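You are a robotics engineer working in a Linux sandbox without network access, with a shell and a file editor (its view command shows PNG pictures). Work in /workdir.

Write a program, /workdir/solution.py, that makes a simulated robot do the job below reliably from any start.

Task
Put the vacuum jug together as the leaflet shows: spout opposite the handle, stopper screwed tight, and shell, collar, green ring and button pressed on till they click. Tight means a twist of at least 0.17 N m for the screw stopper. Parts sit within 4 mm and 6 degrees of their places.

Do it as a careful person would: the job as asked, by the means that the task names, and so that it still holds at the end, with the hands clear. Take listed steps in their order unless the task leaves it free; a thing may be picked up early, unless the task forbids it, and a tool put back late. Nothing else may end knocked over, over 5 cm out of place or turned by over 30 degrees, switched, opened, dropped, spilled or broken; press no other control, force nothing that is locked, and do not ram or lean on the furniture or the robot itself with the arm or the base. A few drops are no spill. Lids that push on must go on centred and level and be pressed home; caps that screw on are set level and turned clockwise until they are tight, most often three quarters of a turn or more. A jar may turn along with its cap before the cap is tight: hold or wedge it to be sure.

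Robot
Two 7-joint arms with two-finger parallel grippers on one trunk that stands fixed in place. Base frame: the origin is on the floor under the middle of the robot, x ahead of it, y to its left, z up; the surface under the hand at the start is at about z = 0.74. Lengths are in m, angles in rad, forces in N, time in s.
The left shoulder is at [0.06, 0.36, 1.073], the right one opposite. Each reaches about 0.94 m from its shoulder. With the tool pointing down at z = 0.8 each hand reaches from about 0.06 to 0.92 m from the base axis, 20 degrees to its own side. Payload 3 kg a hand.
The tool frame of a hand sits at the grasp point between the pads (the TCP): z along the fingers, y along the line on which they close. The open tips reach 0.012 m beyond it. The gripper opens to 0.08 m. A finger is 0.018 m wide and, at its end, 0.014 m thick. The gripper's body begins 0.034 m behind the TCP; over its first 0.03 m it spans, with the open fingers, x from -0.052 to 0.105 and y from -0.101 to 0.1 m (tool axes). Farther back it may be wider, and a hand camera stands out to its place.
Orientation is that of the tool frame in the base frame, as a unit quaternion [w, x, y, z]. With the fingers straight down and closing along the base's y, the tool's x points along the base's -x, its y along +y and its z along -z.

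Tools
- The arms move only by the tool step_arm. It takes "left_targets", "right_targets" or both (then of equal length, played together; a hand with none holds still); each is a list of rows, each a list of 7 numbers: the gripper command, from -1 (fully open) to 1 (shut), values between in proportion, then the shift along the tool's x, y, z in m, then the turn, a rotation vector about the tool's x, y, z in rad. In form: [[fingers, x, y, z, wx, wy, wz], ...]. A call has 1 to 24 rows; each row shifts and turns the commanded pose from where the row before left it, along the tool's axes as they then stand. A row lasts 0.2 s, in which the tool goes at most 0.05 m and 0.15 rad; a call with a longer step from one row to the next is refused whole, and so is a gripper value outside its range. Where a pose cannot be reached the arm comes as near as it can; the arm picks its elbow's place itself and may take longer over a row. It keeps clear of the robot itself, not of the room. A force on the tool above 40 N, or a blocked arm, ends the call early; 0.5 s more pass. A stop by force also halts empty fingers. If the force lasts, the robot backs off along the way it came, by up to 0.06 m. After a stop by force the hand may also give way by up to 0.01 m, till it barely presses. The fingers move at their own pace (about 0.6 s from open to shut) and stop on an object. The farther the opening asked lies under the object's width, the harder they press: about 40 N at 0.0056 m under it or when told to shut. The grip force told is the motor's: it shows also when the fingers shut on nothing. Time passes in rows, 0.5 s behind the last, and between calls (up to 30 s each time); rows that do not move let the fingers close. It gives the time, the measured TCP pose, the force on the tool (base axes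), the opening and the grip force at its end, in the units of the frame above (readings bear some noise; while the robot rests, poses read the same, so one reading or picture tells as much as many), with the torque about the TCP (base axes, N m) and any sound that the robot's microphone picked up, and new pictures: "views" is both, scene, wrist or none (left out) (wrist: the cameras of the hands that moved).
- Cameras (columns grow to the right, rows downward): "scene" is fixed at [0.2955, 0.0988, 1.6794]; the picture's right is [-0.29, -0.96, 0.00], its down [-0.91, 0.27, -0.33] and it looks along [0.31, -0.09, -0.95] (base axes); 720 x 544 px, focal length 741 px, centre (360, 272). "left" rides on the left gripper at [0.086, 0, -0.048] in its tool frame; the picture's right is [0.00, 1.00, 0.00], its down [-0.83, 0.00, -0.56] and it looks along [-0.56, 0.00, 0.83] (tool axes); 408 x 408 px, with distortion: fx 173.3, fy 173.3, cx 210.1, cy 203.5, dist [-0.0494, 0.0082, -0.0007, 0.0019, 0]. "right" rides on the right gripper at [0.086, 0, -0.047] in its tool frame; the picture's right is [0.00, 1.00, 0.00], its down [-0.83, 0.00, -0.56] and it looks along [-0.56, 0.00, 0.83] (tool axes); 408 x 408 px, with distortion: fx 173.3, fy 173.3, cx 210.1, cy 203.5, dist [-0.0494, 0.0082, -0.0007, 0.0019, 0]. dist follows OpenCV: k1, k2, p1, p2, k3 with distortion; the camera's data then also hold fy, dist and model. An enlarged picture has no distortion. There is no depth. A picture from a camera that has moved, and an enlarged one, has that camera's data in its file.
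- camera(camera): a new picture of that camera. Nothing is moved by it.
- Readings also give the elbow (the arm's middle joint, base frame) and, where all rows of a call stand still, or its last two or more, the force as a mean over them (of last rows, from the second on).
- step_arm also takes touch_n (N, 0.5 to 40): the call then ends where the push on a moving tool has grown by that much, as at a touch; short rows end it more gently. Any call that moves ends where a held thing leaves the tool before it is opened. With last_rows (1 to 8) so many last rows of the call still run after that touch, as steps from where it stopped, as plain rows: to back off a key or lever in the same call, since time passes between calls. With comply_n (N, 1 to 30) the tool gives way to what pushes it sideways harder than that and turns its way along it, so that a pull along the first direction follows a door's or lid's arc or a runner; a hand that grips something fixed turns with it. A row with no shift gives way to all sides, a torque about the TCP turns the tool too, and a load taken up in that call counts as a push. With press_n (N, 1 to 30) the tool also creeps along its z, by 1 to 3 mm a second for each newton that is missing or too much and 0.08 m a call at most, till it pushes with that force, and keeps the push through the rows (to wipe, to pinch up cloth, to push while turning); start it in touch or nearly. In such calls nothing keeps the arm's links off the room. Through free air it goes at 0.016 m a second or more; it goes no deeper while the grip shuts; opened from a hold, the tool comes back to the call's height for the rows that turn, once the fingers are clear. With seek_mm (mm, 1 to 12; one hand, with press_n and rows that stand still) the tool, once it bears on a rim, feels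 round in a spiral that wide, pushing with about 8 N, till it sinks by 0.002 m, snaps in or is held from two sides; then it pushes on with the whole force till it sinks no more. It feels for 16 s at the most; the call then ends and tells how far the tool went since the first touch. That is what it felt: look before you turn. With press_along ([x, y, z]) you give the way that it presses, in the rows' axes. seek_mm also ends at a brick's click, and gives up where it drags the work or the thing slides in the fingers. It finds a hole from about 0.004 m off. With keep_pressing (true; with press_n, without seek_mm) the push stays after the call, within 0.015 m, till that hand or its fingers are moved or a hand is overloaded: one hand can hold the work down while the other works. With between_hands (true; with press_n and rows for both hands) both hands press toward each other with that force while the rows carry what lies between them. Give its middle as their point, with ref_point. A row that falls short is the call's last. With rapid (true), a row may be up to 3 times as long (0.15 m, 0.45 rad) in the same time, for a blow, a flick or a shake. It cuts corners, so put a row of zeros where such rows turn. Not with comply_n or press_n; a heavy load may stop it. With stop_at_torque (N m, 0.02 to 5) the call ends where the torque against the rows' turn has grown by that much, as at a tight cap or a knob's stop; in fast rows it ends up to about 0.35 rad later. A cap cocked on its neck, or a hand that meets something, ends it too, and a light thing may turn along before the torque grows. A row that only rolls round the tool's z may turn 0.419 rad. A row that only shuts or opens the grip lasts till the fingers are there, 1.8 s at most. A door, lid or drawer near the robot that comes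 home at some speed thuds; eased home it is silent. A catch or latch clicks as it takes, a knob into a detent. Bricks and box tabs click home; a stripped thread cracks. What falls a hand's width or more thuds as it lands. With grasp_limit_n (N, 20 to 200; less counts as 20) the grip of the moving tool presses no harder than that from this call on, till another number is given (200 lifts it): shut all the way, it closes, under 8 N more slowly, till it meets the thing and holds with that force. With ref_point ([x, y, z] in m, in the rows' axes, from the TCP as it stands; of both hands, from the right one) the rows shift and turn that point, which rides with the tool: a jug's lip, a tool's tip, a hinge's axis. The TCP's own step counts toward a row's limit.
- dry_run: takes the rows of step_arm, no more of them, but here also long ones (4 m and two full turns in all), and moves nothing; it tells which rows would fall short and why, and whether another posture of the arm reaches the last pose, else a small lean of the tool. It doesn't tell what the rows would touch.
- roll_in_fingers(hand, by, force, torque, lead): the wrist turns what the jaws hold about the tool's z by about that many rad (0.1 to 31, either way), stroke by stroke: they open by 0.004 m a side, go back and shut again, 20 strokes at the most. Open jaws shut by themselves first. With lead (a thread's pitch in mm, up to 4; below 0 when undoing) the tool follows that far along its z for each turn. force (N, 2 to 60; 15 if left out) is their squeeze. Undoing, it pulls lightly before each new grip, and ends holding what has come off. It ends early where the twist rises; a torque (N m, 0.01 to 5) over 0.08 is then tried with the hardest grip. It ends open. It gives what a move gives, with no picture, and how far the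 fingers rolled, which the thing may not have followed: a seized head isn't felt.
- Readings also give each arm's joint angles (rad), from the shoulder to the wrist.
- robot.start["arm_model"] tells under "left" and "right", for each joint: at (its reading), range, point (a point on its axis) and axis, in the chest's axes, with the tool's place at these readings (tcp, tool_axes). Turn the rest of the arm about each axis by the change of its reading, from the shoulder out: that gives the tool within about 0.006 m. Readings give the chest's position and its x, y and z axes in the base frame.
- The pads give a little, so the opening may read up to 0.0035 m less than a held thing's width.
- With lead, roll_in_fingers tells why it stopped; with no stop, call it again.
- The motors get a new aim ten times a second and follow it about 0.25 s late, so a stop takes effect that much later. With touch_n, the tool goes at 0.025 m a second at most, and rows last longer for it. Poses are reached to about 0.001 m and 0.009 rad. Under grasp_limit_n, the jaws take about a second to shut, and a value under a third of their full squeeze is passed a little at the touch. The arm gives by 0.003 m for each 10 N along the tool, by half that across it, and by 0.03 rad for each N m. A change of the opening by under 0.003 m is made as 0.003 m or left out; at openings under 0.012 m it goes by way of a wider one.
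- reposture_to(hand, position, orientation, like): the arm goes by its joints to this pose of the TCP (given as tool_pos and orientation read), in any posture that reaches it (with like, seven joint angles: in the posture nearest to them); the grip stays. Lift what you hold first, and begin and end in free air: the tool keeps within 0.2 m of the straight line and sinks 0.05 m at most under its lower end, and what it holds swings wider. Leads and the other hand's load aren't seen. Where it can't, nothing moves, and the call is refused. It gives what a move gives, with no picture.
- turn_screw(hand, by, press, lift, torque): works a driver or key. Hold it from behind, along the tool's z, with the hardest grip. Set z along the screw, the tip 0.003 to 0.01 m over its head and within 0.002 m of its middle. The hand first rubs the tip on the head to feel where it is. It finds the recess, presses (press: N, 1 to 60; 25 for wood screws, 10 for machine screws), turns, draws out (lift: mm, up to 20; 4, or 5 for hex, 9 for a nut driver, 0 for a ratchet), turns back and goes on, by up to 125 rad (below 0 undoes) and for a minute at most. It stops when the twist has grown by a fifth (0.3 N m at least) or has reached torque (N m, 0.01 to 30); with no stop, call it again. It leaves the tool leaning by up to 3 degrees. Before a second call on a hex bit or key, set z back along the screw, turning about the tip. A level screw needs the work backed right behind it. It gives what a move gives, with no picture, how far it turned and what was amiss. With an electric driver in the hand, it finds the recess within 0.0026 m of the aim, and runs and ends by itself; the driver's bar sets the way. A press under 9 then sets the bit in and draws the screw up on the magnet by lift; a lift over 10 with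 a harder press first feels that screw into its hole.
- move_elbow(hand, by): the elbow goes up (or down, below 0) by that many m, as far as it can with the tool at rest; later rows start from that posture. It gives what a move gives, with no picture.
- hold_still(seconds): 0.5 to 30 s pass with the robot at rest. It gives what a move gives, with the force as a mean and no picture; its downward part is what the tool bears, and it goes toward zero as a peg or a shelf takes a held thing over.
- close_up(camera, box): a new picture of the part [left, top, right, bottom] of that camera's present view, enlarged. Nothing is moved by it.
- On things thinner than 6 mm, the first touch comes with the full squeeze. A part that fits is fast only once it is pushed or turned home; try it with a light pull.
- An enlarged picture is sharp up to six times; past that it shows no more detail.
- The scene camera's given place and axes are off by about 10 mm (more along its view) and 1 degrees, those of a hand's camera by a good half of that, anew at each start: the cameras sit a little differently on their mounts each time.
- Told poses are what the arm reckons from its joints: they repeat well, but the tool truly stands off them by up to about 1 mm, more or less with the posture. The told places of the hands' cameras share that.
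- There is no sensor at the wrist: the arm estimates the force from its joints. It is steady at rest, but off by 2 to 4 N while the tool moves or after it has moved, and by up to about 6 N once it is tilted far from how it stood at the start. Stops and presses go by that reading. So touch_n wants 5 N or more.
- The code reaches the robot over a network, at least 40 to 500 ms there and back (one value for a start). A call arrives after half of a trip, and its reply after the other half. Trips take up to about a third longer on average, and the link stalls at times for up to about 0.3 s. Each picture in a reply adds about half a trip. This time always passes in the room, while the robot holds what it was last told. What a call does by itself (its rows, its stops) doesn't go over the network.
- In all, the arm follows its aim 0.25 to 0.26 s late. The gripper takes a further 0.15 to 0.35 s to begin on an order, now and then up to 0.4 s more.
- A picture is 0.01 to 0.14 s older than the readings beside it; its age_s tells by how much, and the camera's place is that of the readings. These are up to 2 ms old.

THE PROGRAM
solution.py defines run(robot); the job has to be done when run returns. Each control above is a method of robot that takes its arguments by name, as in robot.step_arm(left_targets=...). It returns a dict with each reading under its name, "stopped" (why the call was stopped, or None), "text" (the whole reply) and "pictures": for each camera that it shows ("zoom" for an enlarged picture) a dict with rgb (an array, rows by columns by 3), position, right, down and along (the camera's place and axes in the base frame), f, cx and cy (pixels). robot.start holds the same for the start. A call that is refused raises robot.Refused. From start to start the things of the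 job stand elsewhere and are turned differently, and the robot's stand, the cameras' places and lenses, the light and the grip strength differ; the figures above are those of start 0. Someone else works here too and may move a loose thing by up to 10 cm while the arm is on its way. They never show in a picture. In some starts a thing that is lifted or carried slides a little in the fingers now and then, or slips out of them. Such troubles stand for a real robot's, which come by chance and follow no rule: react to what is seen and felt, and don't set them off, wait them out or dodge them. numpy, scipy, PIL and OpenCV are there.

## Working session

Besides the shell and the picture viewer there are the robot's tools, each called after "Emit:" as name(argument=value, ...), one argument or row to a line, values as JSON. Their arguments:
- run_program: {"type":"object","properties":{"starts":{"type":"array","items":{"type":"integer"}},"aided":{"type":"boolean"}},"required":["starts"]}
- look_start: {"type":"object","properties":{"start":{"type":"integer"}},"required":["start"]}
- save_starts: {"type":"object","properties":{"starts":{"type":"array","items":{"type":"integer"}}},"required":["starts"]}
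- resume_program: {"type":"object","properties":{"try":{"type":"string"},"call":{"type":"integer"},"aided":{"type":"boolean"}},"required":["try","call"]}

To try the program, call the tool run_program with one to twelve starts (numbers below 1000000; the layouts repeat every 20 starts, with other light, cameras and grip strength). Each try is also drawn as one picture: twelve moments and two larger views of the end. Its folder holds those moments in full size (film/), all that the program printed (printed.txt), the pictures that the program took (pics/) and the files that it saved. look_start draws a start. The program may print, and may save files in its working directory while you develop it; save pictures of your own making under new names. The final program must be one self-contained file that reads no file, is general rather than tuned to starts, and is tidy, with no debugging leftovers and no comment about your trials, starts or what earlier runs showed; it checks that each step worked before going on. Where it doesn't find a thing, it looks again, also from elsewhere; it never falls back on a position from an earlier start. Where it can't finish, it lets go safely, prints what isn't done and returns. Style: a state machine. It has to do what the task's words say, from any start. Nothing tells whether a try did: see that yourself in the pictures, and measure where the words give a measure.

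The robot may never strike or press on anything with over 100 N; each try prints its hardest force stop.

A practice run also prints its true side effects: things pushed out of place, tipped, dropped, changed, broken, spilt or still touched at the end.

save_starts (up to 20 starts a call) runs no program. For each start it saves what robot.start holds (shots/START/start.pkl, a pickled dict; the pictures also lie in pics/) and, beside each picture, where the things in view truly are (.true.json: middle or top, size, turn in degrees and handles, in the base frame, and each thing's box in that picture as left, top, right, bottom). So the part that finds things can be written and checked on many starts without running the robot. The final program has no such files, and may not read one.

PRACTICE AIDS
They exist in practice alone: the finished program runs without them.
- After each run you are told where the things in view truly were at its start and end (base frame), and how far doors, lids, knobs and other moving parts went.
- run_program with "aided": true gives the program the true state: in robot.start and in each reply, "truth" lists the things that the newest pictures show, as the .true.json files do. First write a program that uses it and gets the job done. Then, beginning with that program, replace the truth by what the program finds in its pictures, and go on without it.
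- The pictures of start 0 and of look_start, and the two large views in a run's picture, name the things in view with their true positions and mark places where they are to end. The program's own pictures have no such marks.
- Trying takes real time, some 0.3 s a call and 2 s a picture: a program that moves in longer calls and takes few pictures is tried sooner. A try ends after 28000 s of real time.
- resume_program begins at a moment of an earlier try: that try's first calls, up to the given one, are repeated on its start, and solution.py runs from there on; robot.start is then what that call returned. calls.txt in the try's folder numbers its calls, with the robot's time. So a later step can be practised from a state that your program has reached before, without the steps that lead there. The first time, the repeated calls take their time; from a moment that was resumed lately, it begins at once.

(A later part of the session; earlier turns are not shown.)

View /workdir/v/a.png

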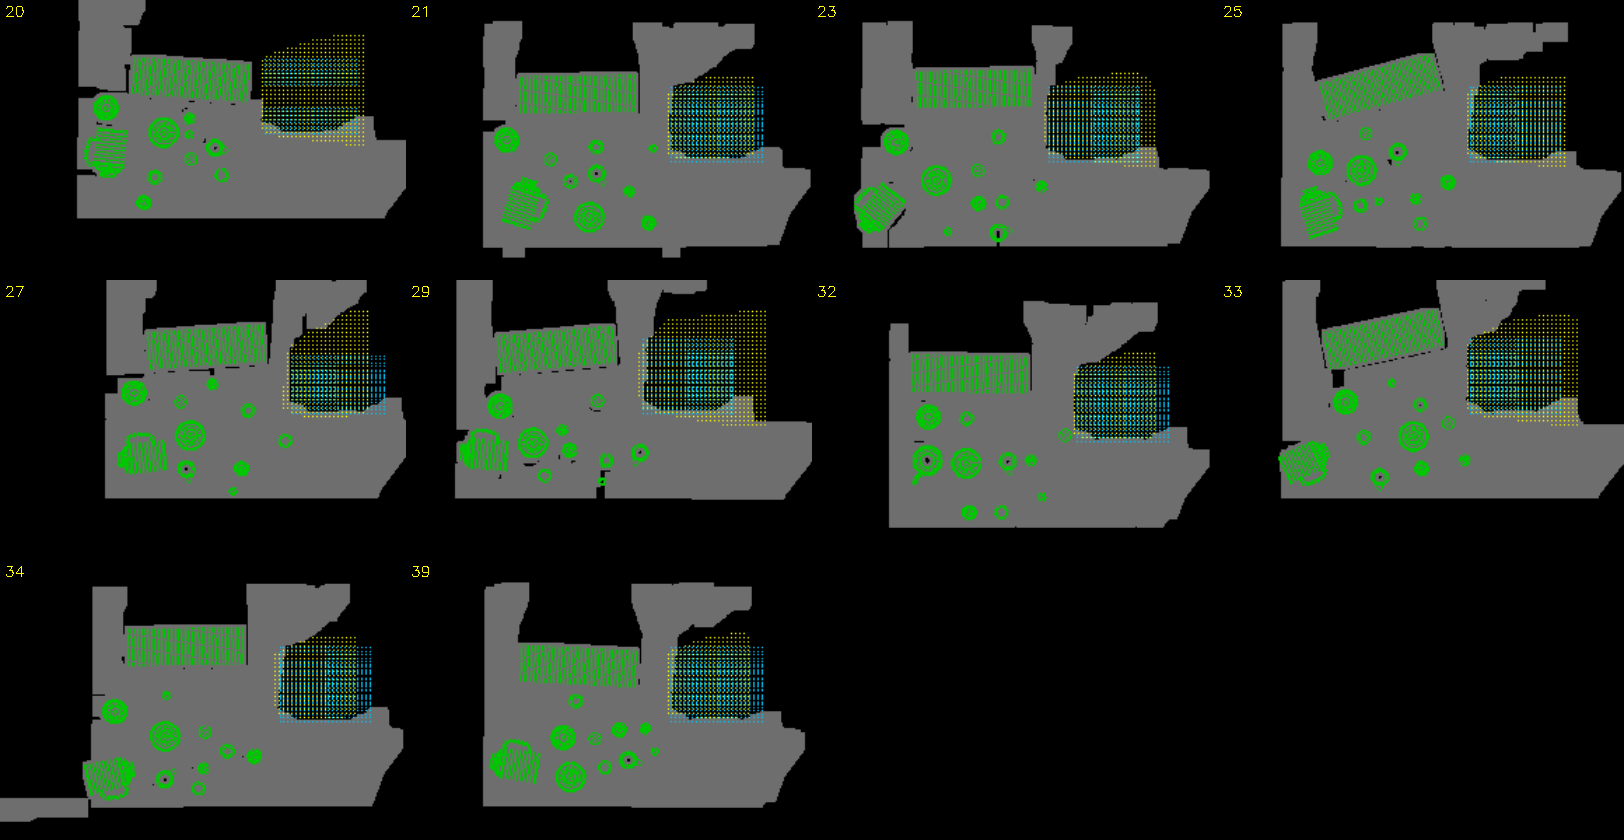

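```bash
cd /workdir; ls; wc -l src/*.py dev/*.py; cat src/a_base.py src/b_shapes.py
```

```text
dev
pics
runs
shots
solution.py
src
start0
v
  103 src/a_base.py
  144 src/b_shapes.py
  233 src/c_view.py
  118 src/d_arm.py
   67 src/e_room.py
  158 src/f_find.py
  244 dev/exp1.py
   68 dev/harness.py
    3 dev/mk.py
   30 dev/r1.py
   13 dev/r2.py
   18 dev/r3.py
   16 dev/r4.py
   11 dev/sheet.py
    7 dev/show.py
   12 dev/survey_prog.py
   20 dev/t1.py
    4 dev/t10.py
   17 dev/t11.py
   14 dev/t12.py
   15 dev/t13.py
   23 dev/t2.py
   35 dev/t3.py
   11 dev/t4.py
   13 dev/t5.py
   29 dev/t6.py
    9 dev/t7.py
    7 dev/t8.py
   17 dev/t9.py
   43 dev/vis0.py
   83 dev/xlib.py
 1585 total
"""Assembles the vacuum jug.

The parts are found with the hand cameras by matching their known shapes. A state
machine then takes them through the leaflet's steps and checks each one.
Lengths are in m and angles in rad, save for the outlines of the parts (mm).
"""
import copy
import itertools

import cv2
import numpy as np
from scipy.optimize import least_squares
from scipy.spatial import cKDTree
from scipy.spatial.transform import Rotation

MM = 0.001
TABLE_Z = 0.74
UP = np.array([0.0, 0.0, 1.0])


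class Trouble(Exception):
    """A step cannot go on as it was planned."""


# ---------------------------------------------------------------- geometry

def turn(vector):
    return Rotation.from_rotvec(vector).as_matrix()


def turn_z(angle):
    return turn(angle * UP)


def turn_of(matrix):
    return Rotation.from_matrix(matrix).as_rotvec()


def unit(vector):
    return vector / np.maximum(np.linalg.norm(vector, axis=-1, keepdims=True), 1e-12)


def wrap(angle):
    return (angle + np.pi) % (2 * np.pi) - np.pi


def bearing(vector):
    return float(np.arctan2(vector[1], vector[0]))


def heading(angle):
    return np.array([np.cos(angle), np.sin(angle), 0.0])


def apart(a, b):
    """Distance of two points as seen from above."""
    return float(np.hypot(a[0] - b[0], a[1] - b[1]))


class Pose:
    def __init__(self, p=(0, 0, 0), R=np.eye(3)):
        self.p = np.array(p, float)
        self.R = np.array(R, float)

    def __matmul__(self, other):
        return Pose(self.p + self.R @ other.p, self.R @ other.R)

    def inverse(self):
        return Pose(-self.R.T @ self.p, self.R.T)

    def place(self, points):
        return np.asarray(points) @ self.R.T + self.p

    def local(self, points):
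        return (np.asarray(points) - self.p) @ self.R

    def raised(self, by):
        return Pose(self.p + by * UP, self.R)

    def at_height(self, z):
        return self.raised(z - self.p[2])

    @property
    def axis(self):
        return self.R[:, 2]

    @property
    def yaw(self):
        return bearing(self.R[:, 0])

    @property
    def tilt(self):
        return float(np.arccos(np.clip(self.axis[2], -1, 1)))


def upright(p, yaw=0.0):
    return Pose(p, turn_z(yaw))


def tool_down(p, yaw, pitch=0.0):
    """Tool pose with the fingers down and the hand camera facing along yaw."""
    return Pose(p, turn_z(yaw) @ np.diag([-1.0, 1.0, -1.0]) @ turn([0, pitch, 0]))


# ---------------------------------------------------------------- the parts

def line(a, b, spacing):
    count = int(np.linalg.norm(b - a) / spacing)
    return a + (np.arange(count)[:, None] + 0.5) / max(count, 1) * (b - a)


def circle(r, z, spacing):
    """Points and tangents of a level circle."""
    angles = np.linspace(0, 2 * np.pi, max(8, int(2 * np.pi * r / spacing)), endpoint=False)
    c, s = np.cos(angles), np.sin(angles)
    return np.c_[r * c, r * s, z + 0 * c], np.c_[-s, c, 0 * c]


class Shape:
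    """A solid of revolution, perhaps with a handle or a spout.

    outline: the closed section, anticlockwise in (radius, height).
    rims: the circles of the outline that show as edges.
    bends: smooth circles of it, which show only against the background.
    rods: (from, to, radius) of what stands out from the side; a bare edge has radius 0.
    """
    CELL = 0.25 * MM

    def __init__(self, outline, rims, bends=(), rods=()):
        self.outline = np.array(outline) * MM
        self.rims = np.array(rims) * MM
        self.bends = [outline.index(bend) for bend in bends]
        self.rods = [(np.array(a) * MM, np.array(b) * MM, r * MM) for a, b, r in rods]
        self.radius, self.height = self.outline.max(0)
        self.span = np.hypot(self.radius, self.height / 2)
        self.middle = self.height / 2 * UP
        solid = np.zeros((int(self.height / self.CELL) + 5, int(self.radius / self.CELL) + 4), np.uint8)
        cv2.fillPoly(solid, [np.round(self.outline / self.CELL + [0, 2]).astype(np.int32)], 1)
        self.solid = cv2.erode(solid, np.ones((3, 3), np.uint8)).astype(bool)
        self.hull = np.vstack([circle(r, z, 6 * MM)[0] for r, z in self.outline])
        skin = [point for a, b in zip(self.outline, self.outline[1:]) if b[1] >= a[1] for point in line(a, b, 12 * MM)]
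        self.cloud = np.vstack([self.hull, *(circle(r, z, 7 * MM)[0] for r, z in skin),
                                *(line(a, b, 7 * MM) + r * side for a, b, r in self.rods
                                  for side in np.vstack([np.eye(3), -np.eye(3)]))])
        self.zone = (-1.0, 1.0)

    def between(self, low, high):
        """The same shape, of which only the edges between two heights count."""
        part = copy.copy(self)
        part.zone, part.middle = (low, high), (low + high) / 2 * UP
        part.hull = self.hull[(self.hull[:, 2] >= low) & (self.hull[:, 2] <= high)]
        return part

    def hidden(self, points, eye):
        steps = np.r_[0.6, 1.1, np.arange(1.8, 2 * self.span / MM, 1.3)] * MM
        rays = points[:, None] + unit(eye - points)[:, None] * steps[:, None]
        rows = np.clip(rays[..., 2] / self.CELL + 2.5, 0, self.solid.shape[0] - 1).astype(int)
        cols = np.hypot(rays[..., 0], rays[..., 1]) / self.CELL + 0.5
        return self.solid[rows, np.minimum(cols, self.solid.shape[1] - 1).astype(int)].any(1)

    def edges(self, eye, spacing, rods=False):
        """Points, tangents and edge numbers of what an eye (own frame) sees of the shape."""
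        lines = []

        def add_line(a, b):
            points = line(a, b, spacing)
            lines.append((points, np.tile(unit(b - a), (len(points), 1))))

        lines += [circle(r, z, spacing) for r, z in self.rims]
        for i in self.bends:
            points, tangents = circle(*self.outline[i], spacing)
            out = np.cross(tangents, UP)
            facing = [((dz * out - dr * UP) * (eye - points)).sum(1) > 0
                      for dr, dz in np.diff(self.outline[i - 1:i + 2], axis=0)]
            lines.append((points[facing[0] != facing[1]], tangents[facing[0] != facing[1]]))
        for (r0, z0), (r1, z1) in zip(self.outline, np.roll(self.outline, -1, 0)):
            if z1 - z0 < 4 * MM or r0 == r1 == 0:
                continue
            cosine = (r0 + (r1 - r0) / (z1 - z0) * (eye[2] - z0)) / max(np.hypot(*eye[:2]), 1e-6)
            if abs(cosine) < 0.98:
                for side in (-1, 1):
                    out = heading(bearing(eye) + side * np.arccos(cosine))
                    add_line(*[r0 * out + z0 * UP, r1 * out + z1 * UP][::side])
        for a, b, r in self.rods if rods else ():
            out = r * unit(np.cross(b - a, eye - a))
            add_line(a + out, b + out)
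            if r:
                add_line(b - out, a - out)
        points, tangents = (np.vstack(part) for part in zip(*lines))
        numbers = np.concatenate([np.full(len(edge[0]), i) for i, edge in enumerate(lines)])
        seen = (points[:, 2] >= self.zone[0]) & (points[:, 2] <= self.zone[1])
        seen[seen] = ~self.hidden(points[seen], eye)
        return points[seen], tangents[seen], numbers[seen]


HANDLE = [(-53, 0, 128), (-82, 0, 127), (-91, 0, 118), (-95, 0, 85), (-88, 0, 47), (-78, 0, 39), (-53, 0, 36)]
SPOUT = [(28, -13.5, 45.5), (50, -4.2, 45.5), (50, 4.2, 45.5), (28, 13.5, 45.5)]

SHAPES = {
    "foot": Shape(
        [(0, 0), (52.5, 0), (52.5, 17), (48, 17), (48, 32.8), (47.1, 34), (45.7, 34), (45.7, 5),
         (25.6, 5), (25.6, 11), (23.3, 11), (22.3, 10), (22.3, 5), (0, 5)],
        [(52.5, 0), (52.5, 17), (47.1, 34), (45.7, 34), (25.6, 11), (23.3, 11), (22.3, 5)]),
    "cushion": Shape(
        [(0, 0), (20.8, 0), (21.6, 1), (21.6, 15), (20.8, 16), (0, 16)],
        [(21.6, 1), (20.8, 16)], [(21.6, 15)]),
    "liner": Shape(
        [(0, 0), (39, 0), (43, 5), (43, 111), (40, 120), (33, 131), (22, 142), (22, 164), (18, 164),
         (18, 140), (40, 112), (40, 6), (0, 6)],
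        [(43, 5), (22, 142), (22, 164), (18, 164)], [(43, 111), (40, 120), (33, 131)]),
    "shell": Shape(
        [(52.5, 0), (52.5, 126), (45, 143), (26, 154), (26, 167), (25, 168), (22.8, 168),
         (22.8, 151), (42, 140), (48.5, 125), (48.5, 0)],
        [(52.5, 0), (48.5, 0), (26, 167), (25, 168), (22.8, 168)],
        [(52.5, 126), (45, 143)], [(a, b, 6.5) for a, b in zip(HANDLE, HANDLE[1:])]),
    "seal": Shape(
        [(14.5, 0), (17.3, 0), (17.3, 6), (24.6, 6), (24.6, 13), (23.7, 14), (14.5, 14)],
        [(24.6, 6), (24.6, 13), (23.7, 14), (14.5, 14)]),
    "collar": Shape(
        [(26.6, 0), (30, 0), (30, 45.5), (28.7, 47), (21.4, 47), (20.2, 45.9), (20.2, 22), (26.6, 22)],
        [(30, 0), (30, 45.5), (28.7, 47), (21.4, 47), (20.2, 45.9)],
        rods=[(a, b, 0) for a, b in zip(SPOUT, SPOUT[1:])]),
    "basket": Shape(
        [(0, 0), (12, 0), (14, 2), (14, 50), (19.25, 50), (19.25, 53), (4, 53), (4, 81.5), (2.8, 83), (0, 83)],
        [(14, 2), (19.25, 50), (19.25, 53), (2.8, 83)]),
    "stopper": Shape(
        [(7, 0), (18, 0), (19.2, 1.5), (19.2, 18.5), (25.2, 18.5), (25.2, 35), (24, 36), (16, 36),
         (16, 43), (15.1, 44), (9.55, 44), (9.55, 34), (0, 34), (0, 20), (7, 20)],
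        [(19.2, 1.5), (25.2, 18.5), (24, 36), (16, 36), (16, 43), (15.1, 44), (9.55, 44)]),
    "ring": Shape(
        [(16.5, 0), (23.5, 0), (23.5, 9.5), (22.1, 11), (16.5, 11)],
        [(23.5, 0), (16.5, 0), (23.5, 9.5), (22.1, 11), (16.5, 11)]),
    "button": Shape(
        [(0, 0), (8, 0), (9, 1.2), (9, 9.2), (14, 9.2), (14, 19), (8, 21), (0, 21.6)],
        [(14, 9.2), (14, 19)]),
}


SHELL_NECK = SHAPES["shell"].between(0.155, 0.169)
SHELL_SKIRT = SHAPES["shell"].between(-0.001, 0.05)
LINER_NECK = SHAPES["liner"].between(0.145, 0.165)

LEAFLET_CORNERS = [(0, -210, 0), (0, 210, 0), (134, 210, 265), (134, -210, 265)]
LEAFLET = Shape([(0, 0), (1, 0), (1, 1), (0, 1)], [],
                rods=[(LEAFLET_CORNERS[i - 1], LEAFLET_CORNERS[i], 0) for i in range(4)])
LEAFLET.hull = np.array(LEAFLET_CORNERS + [(193, -210, 0), (193, 210, 0)]) * MM
LEAFLET.cloud = np.vstack([line(point, point + [0, 0.42, 0], 0.012) for point in line(*LEAFLET.hull[[0, 3]], 0.012)])
```

```bash
cd /workdir; cat src/c_view.py src/d_arm.py
```

```text
# ---------------------------------------------------------------- pictures

def box_corners(xs, ys, zs):
    return np.array(list(itertools.product(xs, ys, zs)))


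class View:
    """A picture of a hand camera. Its pose follows the camera's calibration."""
    BINS = 8

    def __init__(self, picture, camera, opening):
        self.camera = camera
        self.rgb = picture["rgb"]
        axes = np.column_stack([picture["right"], picture["down"], picture["along"]])
        self.told = Pose(picture["position"], Rotation.from_matrix(axes).as_matrix())
        self.f = picture["f"]
        self.centre = np.array([picture["cx"], picture["cy"]])
        self.dist = np.array(picture.get("dist", np.zeros(5)))
        self.tone = cv2.GaussianBlur(np.sqrt(self.rgb.astype(np.float32) + 6), (0, 0), 0.8)
        self.hsv = cv2.cvtColor(self.tone ** 2 / 261, cv2.COLOR_RGB2HSV)
        self.slope = [cv2.Sobel(self.tone, -1, 1, 0) / 8, cv2.Sobel(self.tone, -1, 0, 1) / 8]
        self.faint = 0.06 + 2.0 * float(np.percentile(np.linalg.norm(self.slope[0], axis=2), 40))
        self.maps = {}
        self.clear = np.ones(self.rgb.shape[:2], np.uint8)
        self.clear[[0, 1, -2, -1], :] = self.clear[:, [0, 1, -2, -1]] = 0
        self.hide_gripper(opening)

    @property
    def pose(self):
        return self.told @ self.camera.fix

    @property
    def tool(self):
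        return self.told @ self.camera.mount.inverse()

    def project(self, points, pose=None):
        v = (pose or self.pose).local(points)
        xy = v[..., :2] / np.maximum(v[..., 2:], 1e-3)
        if self.dist.any():
            k1, k2, p1, p2, _ = self.dist
            x, y = xy[..., 0], xy[..., 1]
            r2 = np.minimum(x * x + y * y, 4.0)
            gain = 1 + r2 * (k1 + k2 * r2) + 2 * (p1 * y + p2 * x)
            xy = np.stack([x * gain + p2 * r2, y * gain + p1 * r2], -1)
        return xy * self.f + self.centre

    def on_plane(self, pixels, z):
        """Where the rays through these pixels meet the level plane at height z."""
        xy = (np.asarray(pixels, float).reshape(-1, 1, 2) - self.centre) / self.f
        xy = cv2.undistortPoints(xy, np.eye(3), self.dist)[:, 0]
        pose = self.pose
        rays = np.c_[xy, np.ones(len(xy))] @ pose.R.T
        return pose.p + rays * ((z - pose.p[2]) / np.minimum(rays[:, 2:], -1e-3))

    def pixel_size(self, point):
        return max(self.pose.local(point)[2], 0.01) / self.f

    def index(self, pixels):
        """Row and column of each pixel; what lies outside falls on the masked border."""
        rows, cols = self.clear.shape
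        return (np.clip(pixels[..., 1] + 0.5, 0, rows - 1).astype(np.int32),
                np.clip(pixels[..., 0] + 0.5, 0, cols - 1).astype(np.int32))

    def hide(self, points):
        """Leaves out of all matching what the convex body with these points covers."""
        pixels = np.clip(self.project(points), -4000, 4000).astype(np.int32)
        hull = cv2.convexHull(pixels)
        cv2.fillConvexPoly(self.clear, hull, 0)
        cv2.polylines(self.clear, [hull], True, 0, 5)

    def hide_gripper(self, opening):
        tool, half = self.tool, opening / 2
        for side in (-1, 1):
            tip = box_corners([-0.0095, 0.0095], [half, half + 0.016], [-0.008, 0.0125])
            root = box_corners([-0.011, 0.011], [half + 0.008, half + 0.028], [-0.036])
            self.hide(tool.place(tip * [1, side, 1]))
            self.hide(tool.place(np.vstack([tip[::2], root]) * [1, side, 1]))
        self.hide(tool.place(box_corners([-0.02, 0.022], [-0.1, 0.1], [-0.033, -0.06])))

    def colours(self, points):
        """Hue (degrees), saturation and value at these points, and which of them are in view."""
        at = self.index(self.project(points))
        return self.hsv[at], self.clear[at] > 0

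    def edge_map(self, slack):
        """How plainly an edge of each direction passes within slack pixels of each pixel."""
        slack = int(round(slack))
        if slack not in self.maps:
            angles = np.arange(self.BINS) * np.pi / self.BINS
            across = [np.linalg.norm(np.cos(a) * self.slope[1] - np.sin(a) * self.slope[0], axis=2) for a in angles]
            disc = cv2.getStructuringElement(cv2.MORPH_ELLIPSE, (2 * (slack // 2) + 1,) * 2)
            layers = []
            for k, strength in enumerate(across):
                excess = np.maximum(strength - across[(k + self.BINS // 2) % self.BINS] - 0.3 * self.faint, 0)
                layer = cv2.dilate(excess / (excess + 1.5 * self.faint), disc)
                layers.append(cv2.GaussianBlur(layer, (0, 0), 0.3 + 0.4 * slack))
            self.maps[slack] = (np.array(layers) * 255).astype(np.uint8)
        return self.maps[slack]

    def edges_of(self, shape, pose, pixels_apart, rods=False):
        """The shape's edges in the base frame, with their pixels and directions in the picture."""
        spacing = max(pixels_apart * self.pixel_size(pose.place(shape.middle)), 0.8 * MM)
        points, tangents, numbers = shape.edges(pose.local(self.pose.p), spacing, rods)
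        pixels = self.project(pose.place(points))
        along = unit(self.project(pose.place(points + 0.1 * MM * tangents)) - pixels)
        return pose.place(points), pixels, along, numbers

    def agreement(self, shape, pose, shifts, step, pixels_apart, rods=False):
        """For each shift of the shape: how well its edges show, and how much of it is in view."""
        points, _, along, _ = self.edges_of(shape, pose, pixels_apart, rods)
        bins = np.round(np.arctan2(along[:, 1], along[:, 0]) * self.BINS / np.pi).astype(int) % self.BINS
        rows, cols = self.index(self.project(points + shifts[:, None]))
        clear = self.clear[rows, cols]
        shown = self.edge_map(step / self.pixel_size(pose.place(shape.middle)))[bins, rows, cols]
        count = clear.sum(1)
        return (shown * clear).sum(1) / 255 / np.maximum(count, 1), count / max(len(points), 1)

    def nearest_edges(self, pixels, along, reach):
        """Distance to the likeliest edge across each model point, and how plain that edge is."""
        normals = along[:, ::-1] * [1, -1]
        offsets = np.arange(-2 * reach - 2, 2 * reach + 2.1, 0.5)
        band = 0
        for slide in (-2, 0, 2):
            at = (pixels + slide * along)[:, None] + offsets[:, None] * normals[:, None]
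            band = band + cv2.remap(self.tone, at.astype(np.float32), None, cv2.INTER_CUBIC,
                                    borderMode=cv2.BORDER_REPLICATE) / 3
        slope = np.linalg.norm(np.gradient(band, 0.5, axis=1), axis=2)
        left, mid, right = slope[:, :-2], slope[:, 1:-1], slope[:, 2:]
        plain = mid / (mid + self.faint) * ((mid >= left) & (mid > right) & (mid > 0.5 * self.faint))
        best = (plain ** 2 * np.exp(-0.5 * (offsets[1:-1] / reach) ** 2)).argmax(1)
        at = np.arange(len(best)), best
        bend = np.minimum(left[at] - 2 * mid[at] + right[at], -1e-9)
        return normals, offsets[1:-1][best] + 0.25 * np.clip((left[at] - right[at]) / bend, -2, 2), plain[at]


def grid(step, reach):
    counts = np.round(np.asarray(reach) / step).astype(int)
    return np.stack(np.meshgrid(*(np.arange(-n, n + 1) for n in counts), indexing="ij"), -1).reshape(-1, 3) * step


def agreement(views, shape, pose, shifts, step, pixels_apart, rods=False):
    """Agreement over several views; a shape that is hardly in view counts for little."""
    total, weight = 0, 0.1 * len(views)
    for view in views:
        shown, share = view.agreement(shape, pose, shifts, step, pixels_apart, rods)
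        total, weight = total + shown * share, weight + share
    return total / weight


def best_match(views, shape, poses, shifts, step, pixels_apart=6, rods=False):
    scores = [agreement(views, shape, pose, shifts, step, pixels_apart, rods) for pose in poses]
    i, j = np.unravel_index(np.argmax(scores), (len(poses), len(shifts)))
    return Pose(poses[i].p + shifts[j], poses[i].R), scores[i][j]


def home_in(views, shape, pose, reach, axes=np.eye(3), rods=False):
    """Shifts the shape, by up to reach along each of the axes, to where its edges show best."""
    finest = 2 * min(view.pixel_size(pose.place(shape.middle)) for view in views)
    step = max(max(reach) / 8, finest)
    while True:
        pose, _ = best_match(views, shape, [pose], grid(step, reach) @ axes.T, step, 14, rods)
        if step < 1.5 * finest:
            return pose
        reach, step = np.minimum(2 * step, reach), step / 2


def fit(views, shape, start, doubt, frame=None, rods=False):
    """Fits the shape's edges to the views and tells what share of them is really there.

    doubt: how far the pose may be from the start, along and about the axes of the frame.
    Every edge may lie a little wider or narrower than the model has it.
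    """
    frame = frame or Pose(start.p)
    pose, twist = start, np.zeros(6)
    for reach in (3.0, 2.0, 1.5, 1.2):
        slopes, gaps, plain, groups, slop = [], [], [], [], []
        for view in views:
            points, pixels, along, numbers = view.edges_of(shape, pose, 5, rods)
            keep = view.clear[view.index(pixels)] > 0
            if keep.sum() < 10:
                continue
            points, pixels, along = points[keep], pixels[keep], along[keep]
            normals, gap, strength = view.nearest_edges(pixels, along, reach)
            moves = [*frame.R.T, *(np.cross(axis, points - frame.p) for axis in frame.R.T)]
            slopes.append(np.array([((view.project(points + 1e-5 * move) - pixels) * normals).sum(1) / 1e-5
                                    for move in moves]).T)
            gaps.append(gap)
            plain.append(strength)
            _, group = np.unique(numbers[keep], return_inverse=True)
            groups.append(group + len(slop))
            slop += [0.2 + 0.05 * MM / view.pixel_size(pose.place(shape.middle))] * (group.max() + 1)
        if not gaps:
            return start, 0.0
        gaps, plain = np.concatenate(gaps), np.concatenate(plain)
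        design = np.hstack([np.vstack(slopes), np.eye(len(slop))[np.concatenate(groups)]])
        ridge = 1 / np.maximum(np.r_[doubt, slop], 1e-6) ** 2
        left = gaps
        for scale in (reach, reach / 2, 0.6, 0.6):
            weight = plain ** 2 / (1 + (left / scale) ** 2) ** 2 / 0.6 ** 2
            change = np.linalg.solve(design.T @ (design * weight[:, None]) + np.diag(ridge),
                                     design.T @ (weight * gaps) - ridge * np.r_[twist, np.zeros(len(slop))])
            left = gaps - design @ change
        twist += change[:6]
        pose = frame @ Pose(twist[:3], turn(twist[3:])) @ frame.inverse() @ start
    return pose, float(np.mean((plain > 0.45) * np.exp(-(left / 0.9) ** 2)))


def doubt(level, height, tilt=0.0, spin=0.0):
    return np.array([level, level, height, tilt, tilt, spin])


def calibrate(camera, views, foot):
    """Corrects the camera's place on the hand so that all its views show the foot in one place.

    Returns that place and the share of the views that agree on it.
    """
    shape = SHAPES["foot"]
    for reach, tilt in ((0.028, 0.015), (0.006, 0.004), (0.001, 0.001)):
        found = [fit([view], shape, home_in([view], shape, foot, [reach] * 3), doubt(reach, reach, tilt))
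                 for view in views]
        rays = np.array([view.pose.local(pose.place(shape.middle)) for view, (pose, _) in zip(views, found)])
        weights = np.array([quality for _, quality in found]) ** 2 / (0.1 * MM + reach / 30)

        def misses(x):
            fix, middle = Pose(x[:3], turn(x[3:6])), [x[6], x[7], TABLE_Z + shape.middle[2]]
            miss = np.array([(view.told @ fix).local(middle) for view in views]) - rays
            return miss - 0.9 * (miss * unit(rays)).sum(1, keepdims=True) * unit(rays)

        x = least_squares(lambda x: np.r_[x[:6] / 0.012, (misses(x) * weights[:, None]).ravel()],
                          np.r_[camera.fix.p, turn_of(camera.fix.R), foot.p[:2]], x_scale=MM, loss="soft_l1").x
        camera.fix, foot = Pose(x[:3], turn(x[3:6])), upright([x[6], x[7], TABLE_Z])
    return foot, np.linalg.norm(misses(x), axis=1), np.array([quality for _, quality in found])

# ---------------------------------------------------------------- the arms

class Camera:
    """A hand camera: where it is told to sit on the tool, and the correction to that."""

    def __init__(self, picture, tool):
        self.fix = Pose()
        self.mount = Pose()
        self.lens = View(picture, self, 0.0)
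        self.mount = tool.inverse() @ self.lens.told

    def frame(self, tool, points):
        """The square of the picture that shows these points, as far as it can."""
        pixels = self.lens.project(points, tool @ self.mount @ self.fix)
        size = min(self.lens.clear.shape)
        low, high = np.clip(pixels.min(0), 0, size), np.clip(pixels.max(0), 0, size)
        side = int(np.clip((high - low).max(), size / 6, size))
        left, top = np.clip((low + high - side) / 2, 0, size - side).astype(int).tolist()
        return [left, top, left + side, top + side]


class Arm:
    WIDEST = 0.08
    UPPER_ARM, FOREARM, WRIST_OFFSET, HAND = 0.3266, 0.3928, 0.088, 0.207
    ROLL_RANGE = (-3.648, 2.077)

    def __init__(self, robot, side):
        self.robot, self.side = robot, side
        self.sign = 1 if side == "left" else -1
        self.shoulder = np.array([0.06, 0.36 * self.sign, 1.073])
        self.fingers = -1.0
        self.bias = np.zeros(3)
        self.read(robot.start)
        self.camera = Camera(robot.start["pictures"][side], self.pose)
        self.calibrated = False

    def read(self, reply):
        w, x, y, z = reply[f"{self.side}_orientation"]
        self.pose = Pose(reply[f"{self.side}_tool_pos"] + self.bias, Rotation.from_quat([x, y, z, w]).as_matrix())
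        self.force = np.array(reply[f"{self.side}_force"])
        self.moment = np.array(reply[f"{self.side}_moment"])
        self.opening = reply[f"{self.side}_grip_width"]
        self.roll = reply[f"{self.side}_joint angles"][6]
        self.stopped = reply["stopped"]
        self.text = reply["text"]
        return reply

    def posture(self, tool):
        """Where elbow and wrist are for a tool pose, and the angle of the last joint."""
        root, elbow = tool.p - self.HAND * tool.axis, self.shoulder + self.UPPER_ARM * UP
        for _ in range(3):
            back = unit(elbow - root - (elbow - root) @ tool.axis * tool.axis)
            wrist = root + self.WRIST_OFFSET * back
            span = np.linalg.norm(wrist - self.shoulder)
            out = (wrist - self.shoulder) / span
            cosine = np.clip((self.UPPER_ARM ** 2 + span ** 2 - self.FOREARM ** 2) / (2 * span * self.UPPER_ARM), -1, 1)
            elbow = self.shoulder + self.UPPER_ARM * (cosine * out + np.sqrt(1 - cosine ** 2) * unit(UP - out[2] * out))
        middle = np.mean(self.ROLL_RANGE)
        return elbow, wrist, middle + wrap(self.sign * bearing(back @ tool.R) - middle)

    def reaches(self, tool, spare_roll=0.15, stretch=0.7):
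        _, wrist, roll = self.posture(tool)
        return (0.24 < np.linalg.norm(wrist - self.shoulder) < stretch
                and self.ROLL_RANGE[0] + spare_roll < roll < self.ROLL_RANGE[1] - spare_roll)

    def sweep(self, start, goal):
        """Poses from start to goal, turning the way round that the last joint allows."""
        swing = bearing(goal.p - self.shoulder) - bearing(start.p - self.shoulder)
        likely = self.sign * (self.posture(goal)[2] - self.posture(start)[2]) + swing
        spin = likely + wrap(bearing(goal.R[:, 1]) - bearing(start.R[:, 1]) - likely)
        lean = turn_of((turn_z(spin) @ start.R).T @ goal.R)
        count = int(max(np.linalg.norm(goal.p - start.p) / 0.04, np.hypot(spin, np.linalg.norm(lean)) / 0.13)) + 1
        return [Pose(start.p + share * (goal.p - start.p), turn_z(share * spin) @ start.R @ turn(share * lean))
                for share in np.arange(1, count + 1) / count]

    def rows(self, way, step=0.045):
        rows, last = [], self.pose
        for pose in way:
            shift, spin = pose.p - last.p, turn_of(last.R.T @ pose.R)
            count = int(max(np.linalg.norm(shift) / step, np.linalg.norm(spin) / 0.14)) + 1
            for i in range(count):
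                axes = last.R @ turn(spin * i / count)
                rows.append([self.fingers, *(shift @ axes / count).tolist(), *(spin / count).tolist()])
            last = pose
        return rows

    def still(self, count=1):
        return [[self.fingers, 0, 0, 0, 0, 0, 0]] * count

    def play(self, rows, **options):
        self.read(self.robot.step_arm(**{f"{self.side}_targets": rows}, **options))

    def move(self, *way, step=0.045):
        """Goes through these poses in free air."""
        rows = self.rows(way, step) + self.still()
        for first in range(0, len(rows), 24):
            expected = self.pose
            for row in rows[first:first + 24]:
                expected = expected @ Pose(row[1:4], turn(row[4:]))
            self.play(rows[first:first + 24])
            if self.stopped or np.linalg.norm(self.pose.p - expected.p) > 0.015:
                raise Trouble(f"the {self.side} arm did not get where it was sent")

    def set_fingers(self, opening):
        self.fingers = float(np.clip(1 - 2 * opening / self.WIDEST, -1, 1))

    def grip(self, opening, **options):
        self.set_fingers(opening)
        self.play(self.still(), **options)

    def look(self, points):
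        """An enlarged picture of these points. It also tells the tool's pose more finely than the readings."""
        reply = self.robot.close_up(camera=self.side, box=self.camera.frame(self.pose, points))
        view = View(reply["pictures"]["zoom"], self.camera, self.opening)
        self.bias = self.bias + view.tool.p - self.pose.p
        self.pose = view.tool
        return view
```

```bash
cd /workdir; cat src/e_room.py src/f_find.py
```

```text
# ---------------------------------------------------------------- keeping clear

HAND_BOXES = [([-0.053, -0.102, -0.16], [0.053, 0.102, -0.034]), ([0.0, -0.035, -0.12], [0.106, 0.035, -0.033])]
WRIST_RADIUS = 0.065
AMPLE = 0.03


def distance_to_segment(points, a, b):
    share = np.clip((points - a) @ (b - a) / ((b - a) @ (b - a)), 0, 1)
    return np.linalg.norm(points - a - share[:, None] * (b - a), axis=1).min()


def clearance(arm, tool, opening, obstacles, load=None):
    """The least gap between the arm at this pose and the obstacles (points) or the table.

    load: the points of a held part, in the tool's frame.
    """
    boxes = HAND_BOXES + [([-0.01, -opening / 2 - 0.017, -0.012], [0.01, opening / 2 + 0.017, 0.012]),
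                          ([-0.011, -opening / 2 - 0.028, -0.034], [0.011, opening / 2 + 0.028, -0.012])]
    if load is not None:
        boxes.append((load.min(0), load.max(0)))
    low, high = np.array(boxes).transpose(1, 0, 2)
    middles, halves = (low + high) / 2, (high - low) / 2
    gap = (tool.place(middles[:2])[:, 2] - halves[:2] @ np.abs(tool.R[2])).min() - TABLE_Z
    local = tool.local(obstacles)
    local = local[np.all((local > low.min(0) - AMPLE) & (local < high.max(0) + AMPLE), axis=1)]
    if len(local):
        gap = min(gap, np.linalg.norm(np.maximum(np.abs(local[:, None] - middles) - halves, 0), axis=2).min())
    elbow, wrist, _ = arm.posture(tool)
    root = tool.p - arm.HAND * tool.axis
    tall = obstacles[obstacles[:, 2] > min(root[2], wrist[2]) - WRIST_RADIUS - AMPLE]
    if len(tall):
        gap = min(gap, distance_to_segment(tall, root, wrist) - WRIST_RADIUS,
                  distance_to_segment(tall, wrist, elbow) - WRIST_RADIUS)
    return min(float(gap), AMPLE)


def descent_clearance(arm, tool, opening, obstacles, load=None):
    """The least gap on the way down to this pose; below zero if it is out of reach."""
    if not (arm.reaches(tool) and arm.reaches(tool.raised(0.1))):
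        return -1.0
    gap = AMPLE
    for lift in (0.0, 0.03, 0.07, 0.12, 0.18):
        if gap > 0:
            gap = min(gap, clearance(arm, tool.raised(lift), opening, obstacles, load))
    return gap


def route(arm, goal, opening, obstacles, load=None):
    """The lowest way to the goal (up, across and down) that keeps well clear of everything."""
    best, best_gap = None, 0.0
    for height in np.arange(min(arm.pose.p[2], goal.p[2]), 1.3, 0.03):
        first, last = (pose.raised(max(height - pose.p[2], 0)) for pose in (arm.pose, goal))
        across = arm.sweep(first, last)
        if not all(arm.reaches(pose, 0.0, 0.712) for pose in across):
            continue
        gap = min(clearance(arm, pose, opening, obstacles, load) for pose in [first, *across])
        if load is not None:
            gap = min(gap, *(pose.place(load)[:, 2].min() - TABLE_Z for pose in [first, *across]))
        if gap > best_gap + 0.002:
            best, best_gap = [first, *across, goal], gap
        if best_gap >= 0.02:
            break
    if best is None:
        raise Trouble("there is no free way for the arm")
    return best

# ---------------------------------------------------------------- finding things

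WORKPLACE = np.array([[0.2, -0.54], [0.86, 0.42]])
HUES = {"cushion": (21, 9), "seal": (211, 16), "ring": (128, 32), "button": (3, 9)}
SEARCH_ORDER = ["foot", "seal", "ring", "button", "cushion", "shell", "liner", "collar", "stopper", "basket"]
SHELL_AXIS_Z = TABLE_Z + SHAPES["shell"].radius
HANDLE_DROOP = 0.49


def lying_shell(middle, yaw, hand):
    """The shell on its side, its neck toward yaw and its handle on the table to the left (1) or right (-1)."""
    axis = heading(yaw)
    handle = hand * np.cos(HANDLE_DROOP) * np.cross(UP, axis) - np.sin(HANDLE_DROOP) * UP
    base = np.r_[middle[:2], SHELL_AXIS_Z] - SHAPES["shell"].middle[2] * axis
    return Pose(base, np.column_stack([-handle, np.cross(handle, axis), axis]))


def angles(count):
    return np.arange(count) * 2 * np.pi / count


def cells(area, size):
    """The middles of the squares that cover an area of the table, in rows and columns."""
    x, y = np.meshgrid(*(np.arange(low + size / 2, high + size / 2 - 1e-6, size) for low, high in area.T), indexing="ij")
    return np.stack([x, y, np.full_like(x, TABLE_Z)], -1)


def best_views(views, point, count):
    """The nearest views that show this point."""
    shown = [view for view in views if view.clear[view.index(view.project(point))]]
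    return sorted(shown, key=lambda view: np.linalg.norm(view.pose.p - point))[:count]


def scan(views, shape, poses_at, area, size, step, rods=False):
    """The shape's best match in each square of the area, the likeliest first."""
    found = []
    for middle in cells(area, size).reshape(-1, 3):
        near = best_views(views, middle, 4)
        if near:
            found.append(best_match(near, shape, poses_at(middle), grid(step, [size / 2, size / 2, 0]), step, rods=rods))
    return [pose for pose, _ in sorted(found, key=lambda match: -match[1])]


def colour_share(views, name, pose):
    """How much of the part's top has the part's colour; for a grey part, how much has no colour."""
    shape = SHAPES[name]
    top = circle(shape.radius - 4 * MM, shape.height - MM, 5 * MM)[0]
    shares = []
    for view in views:
        hsv, seen = view.colours(pose.place(top))
        hue, slack = HUES.get(name, (0, 0))
        right = (np.abs((hsv[:, 0] - hue + 180) % 360 - 180) < slack) & (hsv[:, 1] > 0.2) if slack else hsv[:, 1] < 0.45
        shares += right[seen].tolist()
    return np.mean(shares) if shares else 0.0


def turned_to_fit(views, name, pose):
    """An upright shell or collar, turned to where its handle or spout shows."""
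    poses = [upright(pose.p, yaw) for yaw in angles(60)]
    return best_match(views, SHAPES[name], poses, np.zeros((1, 3)), 2 * MM, 3, True)[0]


def find_leaflet(views):
    area = np.array([[0.5, -0.4], [1.1, 0.4]])
    found = scan(views, LEAFLET, lambda p: [upright(p, yaw) for yaw in np.arange(-0.6, 0.61, 0.06)], area, 0.2, 0.01, True)
    return best_match(views, LEAFLET, [upright(pose.p, pose.yaw + by) for pose in found[:3] for by in (-0.03, 0, 0.03)],
                      grid(0.005, [0.015, 0.015, 0]), 0.006, rods=True)


def find_part(views, name, area, taken, step=4 * MM):
    """The likeliest place of a part in the area, and how well it shows there.

    taken: points that other things take up.
    """
    shape = SHAPES[name]
    found = scan(views, shape, lambda p: [upright(p)], area, 15 * step, step)
    if name == "shell":
        found = found[:6] + scan(views, shape, lambda p: [lying_shell(p, yaw, 1) for yaw in angles(24)], area, 0.17, 0.012)[:10]
    rated = []
    for pose in found:
        middle = pose.place(shape.middle)
        near = best_views(views, middle, 5)
        if len(rated) == 16:
            break
        if not near or np.hypot(*(taken - middle).T[:2]).min() < 0.8 * shape.radius or colour_share(near, name, pose) < 0.3:
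            continue
        if pose.tilt > 1:
            poses = [lying_shell(middle, bearing(pose.axis) + by, hand) for by in np.arange(-0.15, 0.16, 0.05) for hand in (1, -1)]
            pose, _ = best_match(near, shape, poses, grid(0.003, [0.012, 0.012, 0]), 0.003, rods=True)
        pose, quality = fit(near, shape, pose, doubt(step, 0, 0, 0.03 * (pose.tilt > 1)), Pose(middle), pose.tilt > 1)
        shown = agreement(near, shape, pose, np.zeros((1, 3)), 0.7 * step, 3)[0]
        rated.append(((quality + shown) / 2 * min(1, len(near) / 2), len(rated), pose))
    if not rated:
        return None, 0.0
    quality, _, pose = max(rated)
    if shape.rods and pose.tilt < 1:
        pose = turned_to_fit(best_views(views, pose.place(shape.middle), 5), name, pose)
    return pose, quality, sorted([r[0] for r in rated if apart(r[2].place(shape.middle),pose.place(shape.middle))>0.025]+[0])[-1]


class TableMap:
    """Where the table is bare, and where things stand on it that are no part of the job."""
    AREA = np.array([[0.1, -0.85], [1.1, 0.6]])
    CELL = 0.005
    SLICE, TALLEST = 0.085, 0.175

    def __init__(self, views, parts, known):
        """The views must hide the known things, whose points are given."""
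        self.cells = cells(self.AREA, self.CELL)
        among = np.vstack([line(a, b, 0.01) for a, b in itertools.combinations([pose.p for pose in parts.values()], 2)])
        among[:, 2] = TABLE_Z
        plain = [self.like_table(view, among) for view in views]
        beside_known = cKDTree(known[:, :2]).query(self.cells[..., :2], distance_upper_bound=0.015)[0] < 1
        bare, seen = self.votes(views, plain, 0.0)
        table = max(self.patches((bare > seen / 3) | beside_known, 13), key=np.sum)
        rows, cols = (np.flatnonzero(table.sum(axis) > 40) for axis in (1, 0))
        self.outline = self.cells[rows[[0, -1]], cols[[0, -1]], :2]
        bare, seen = self.votes(views, plain, self.SLICE)
        self.foreign = np.zeros((0, 3))
        for patch in self.patches((bare == 0) & (seen >= 2) & ~beside_known & (self.margin(self.cells) > 0.12), 4):
            if patch.sum() > 300:
                hull = cv2.convexHull(np.argwhere(patch)[:, ::-1].astype(np.int32))
                grown = cv2.dilate(cv2.fillConvexPoly(patch.astype(np.uint8), hull, 1), np.ones((5, 5), np.uint8))
                points = self.cells[::3, ::3][grown[::3, ::3] > 0]
                self.foreign = np.vstack([self.foreign, *(points + z * UP for z in np.linspace(0.03, self.TALLEST, 6))])
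        self.dbg=(table,table*0)

    @staticmethod
    def patches(mask, least_width):
        wide = cv2.morphologyEx(mask.astype(np.uint8), cv2.MORPH_OPEN, np.ones((least_width,) * 2, np.uint8))
        count, labels = cv2.connectedComponents(wide)
        return [labels == label for label in range(1, count)]

    @staticmethod
    def like_table(view, among):
        at = view.index(view.project(among))
        samples = view.tone[at][view.clear[at] > 0]
        if len(samples) < 50:
            return None
        ratio = np.log(view.tone / np.median(samples, axis=0))
        light = ratio.mean(2)
        tint = np.abs(ratio - light[..., None]).max(2)
        rough = np.linalg.norm(np.concatenate(view.slope, 2), axis=2)
        return (tint < 0.035) & (np.abs(light + 0.05) < 0.3) & (cv2.blur(rough, (3, 3)) < 2.5 * view.faint)

    def votes(self, views, plain, height):
        """For each cell: how many views show the table behind it, and how many show it at all."""
        bare = seen = 0
        for view, mask in zip(views, plain):
            if mask is not None:
                at = view.index(view.project(self.cells + height * UP))
                bare, seen = bare + (mask[at] & view.clear[at]), seen + view.clear[at]
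        return bare, seen

    def margin(self, points):
        """How far inside the table's edge the points lie."""
        return np.minimum(points[..., :2] - self.outline[0], self.outline[1] - points[..., :2]).min(-1)
```

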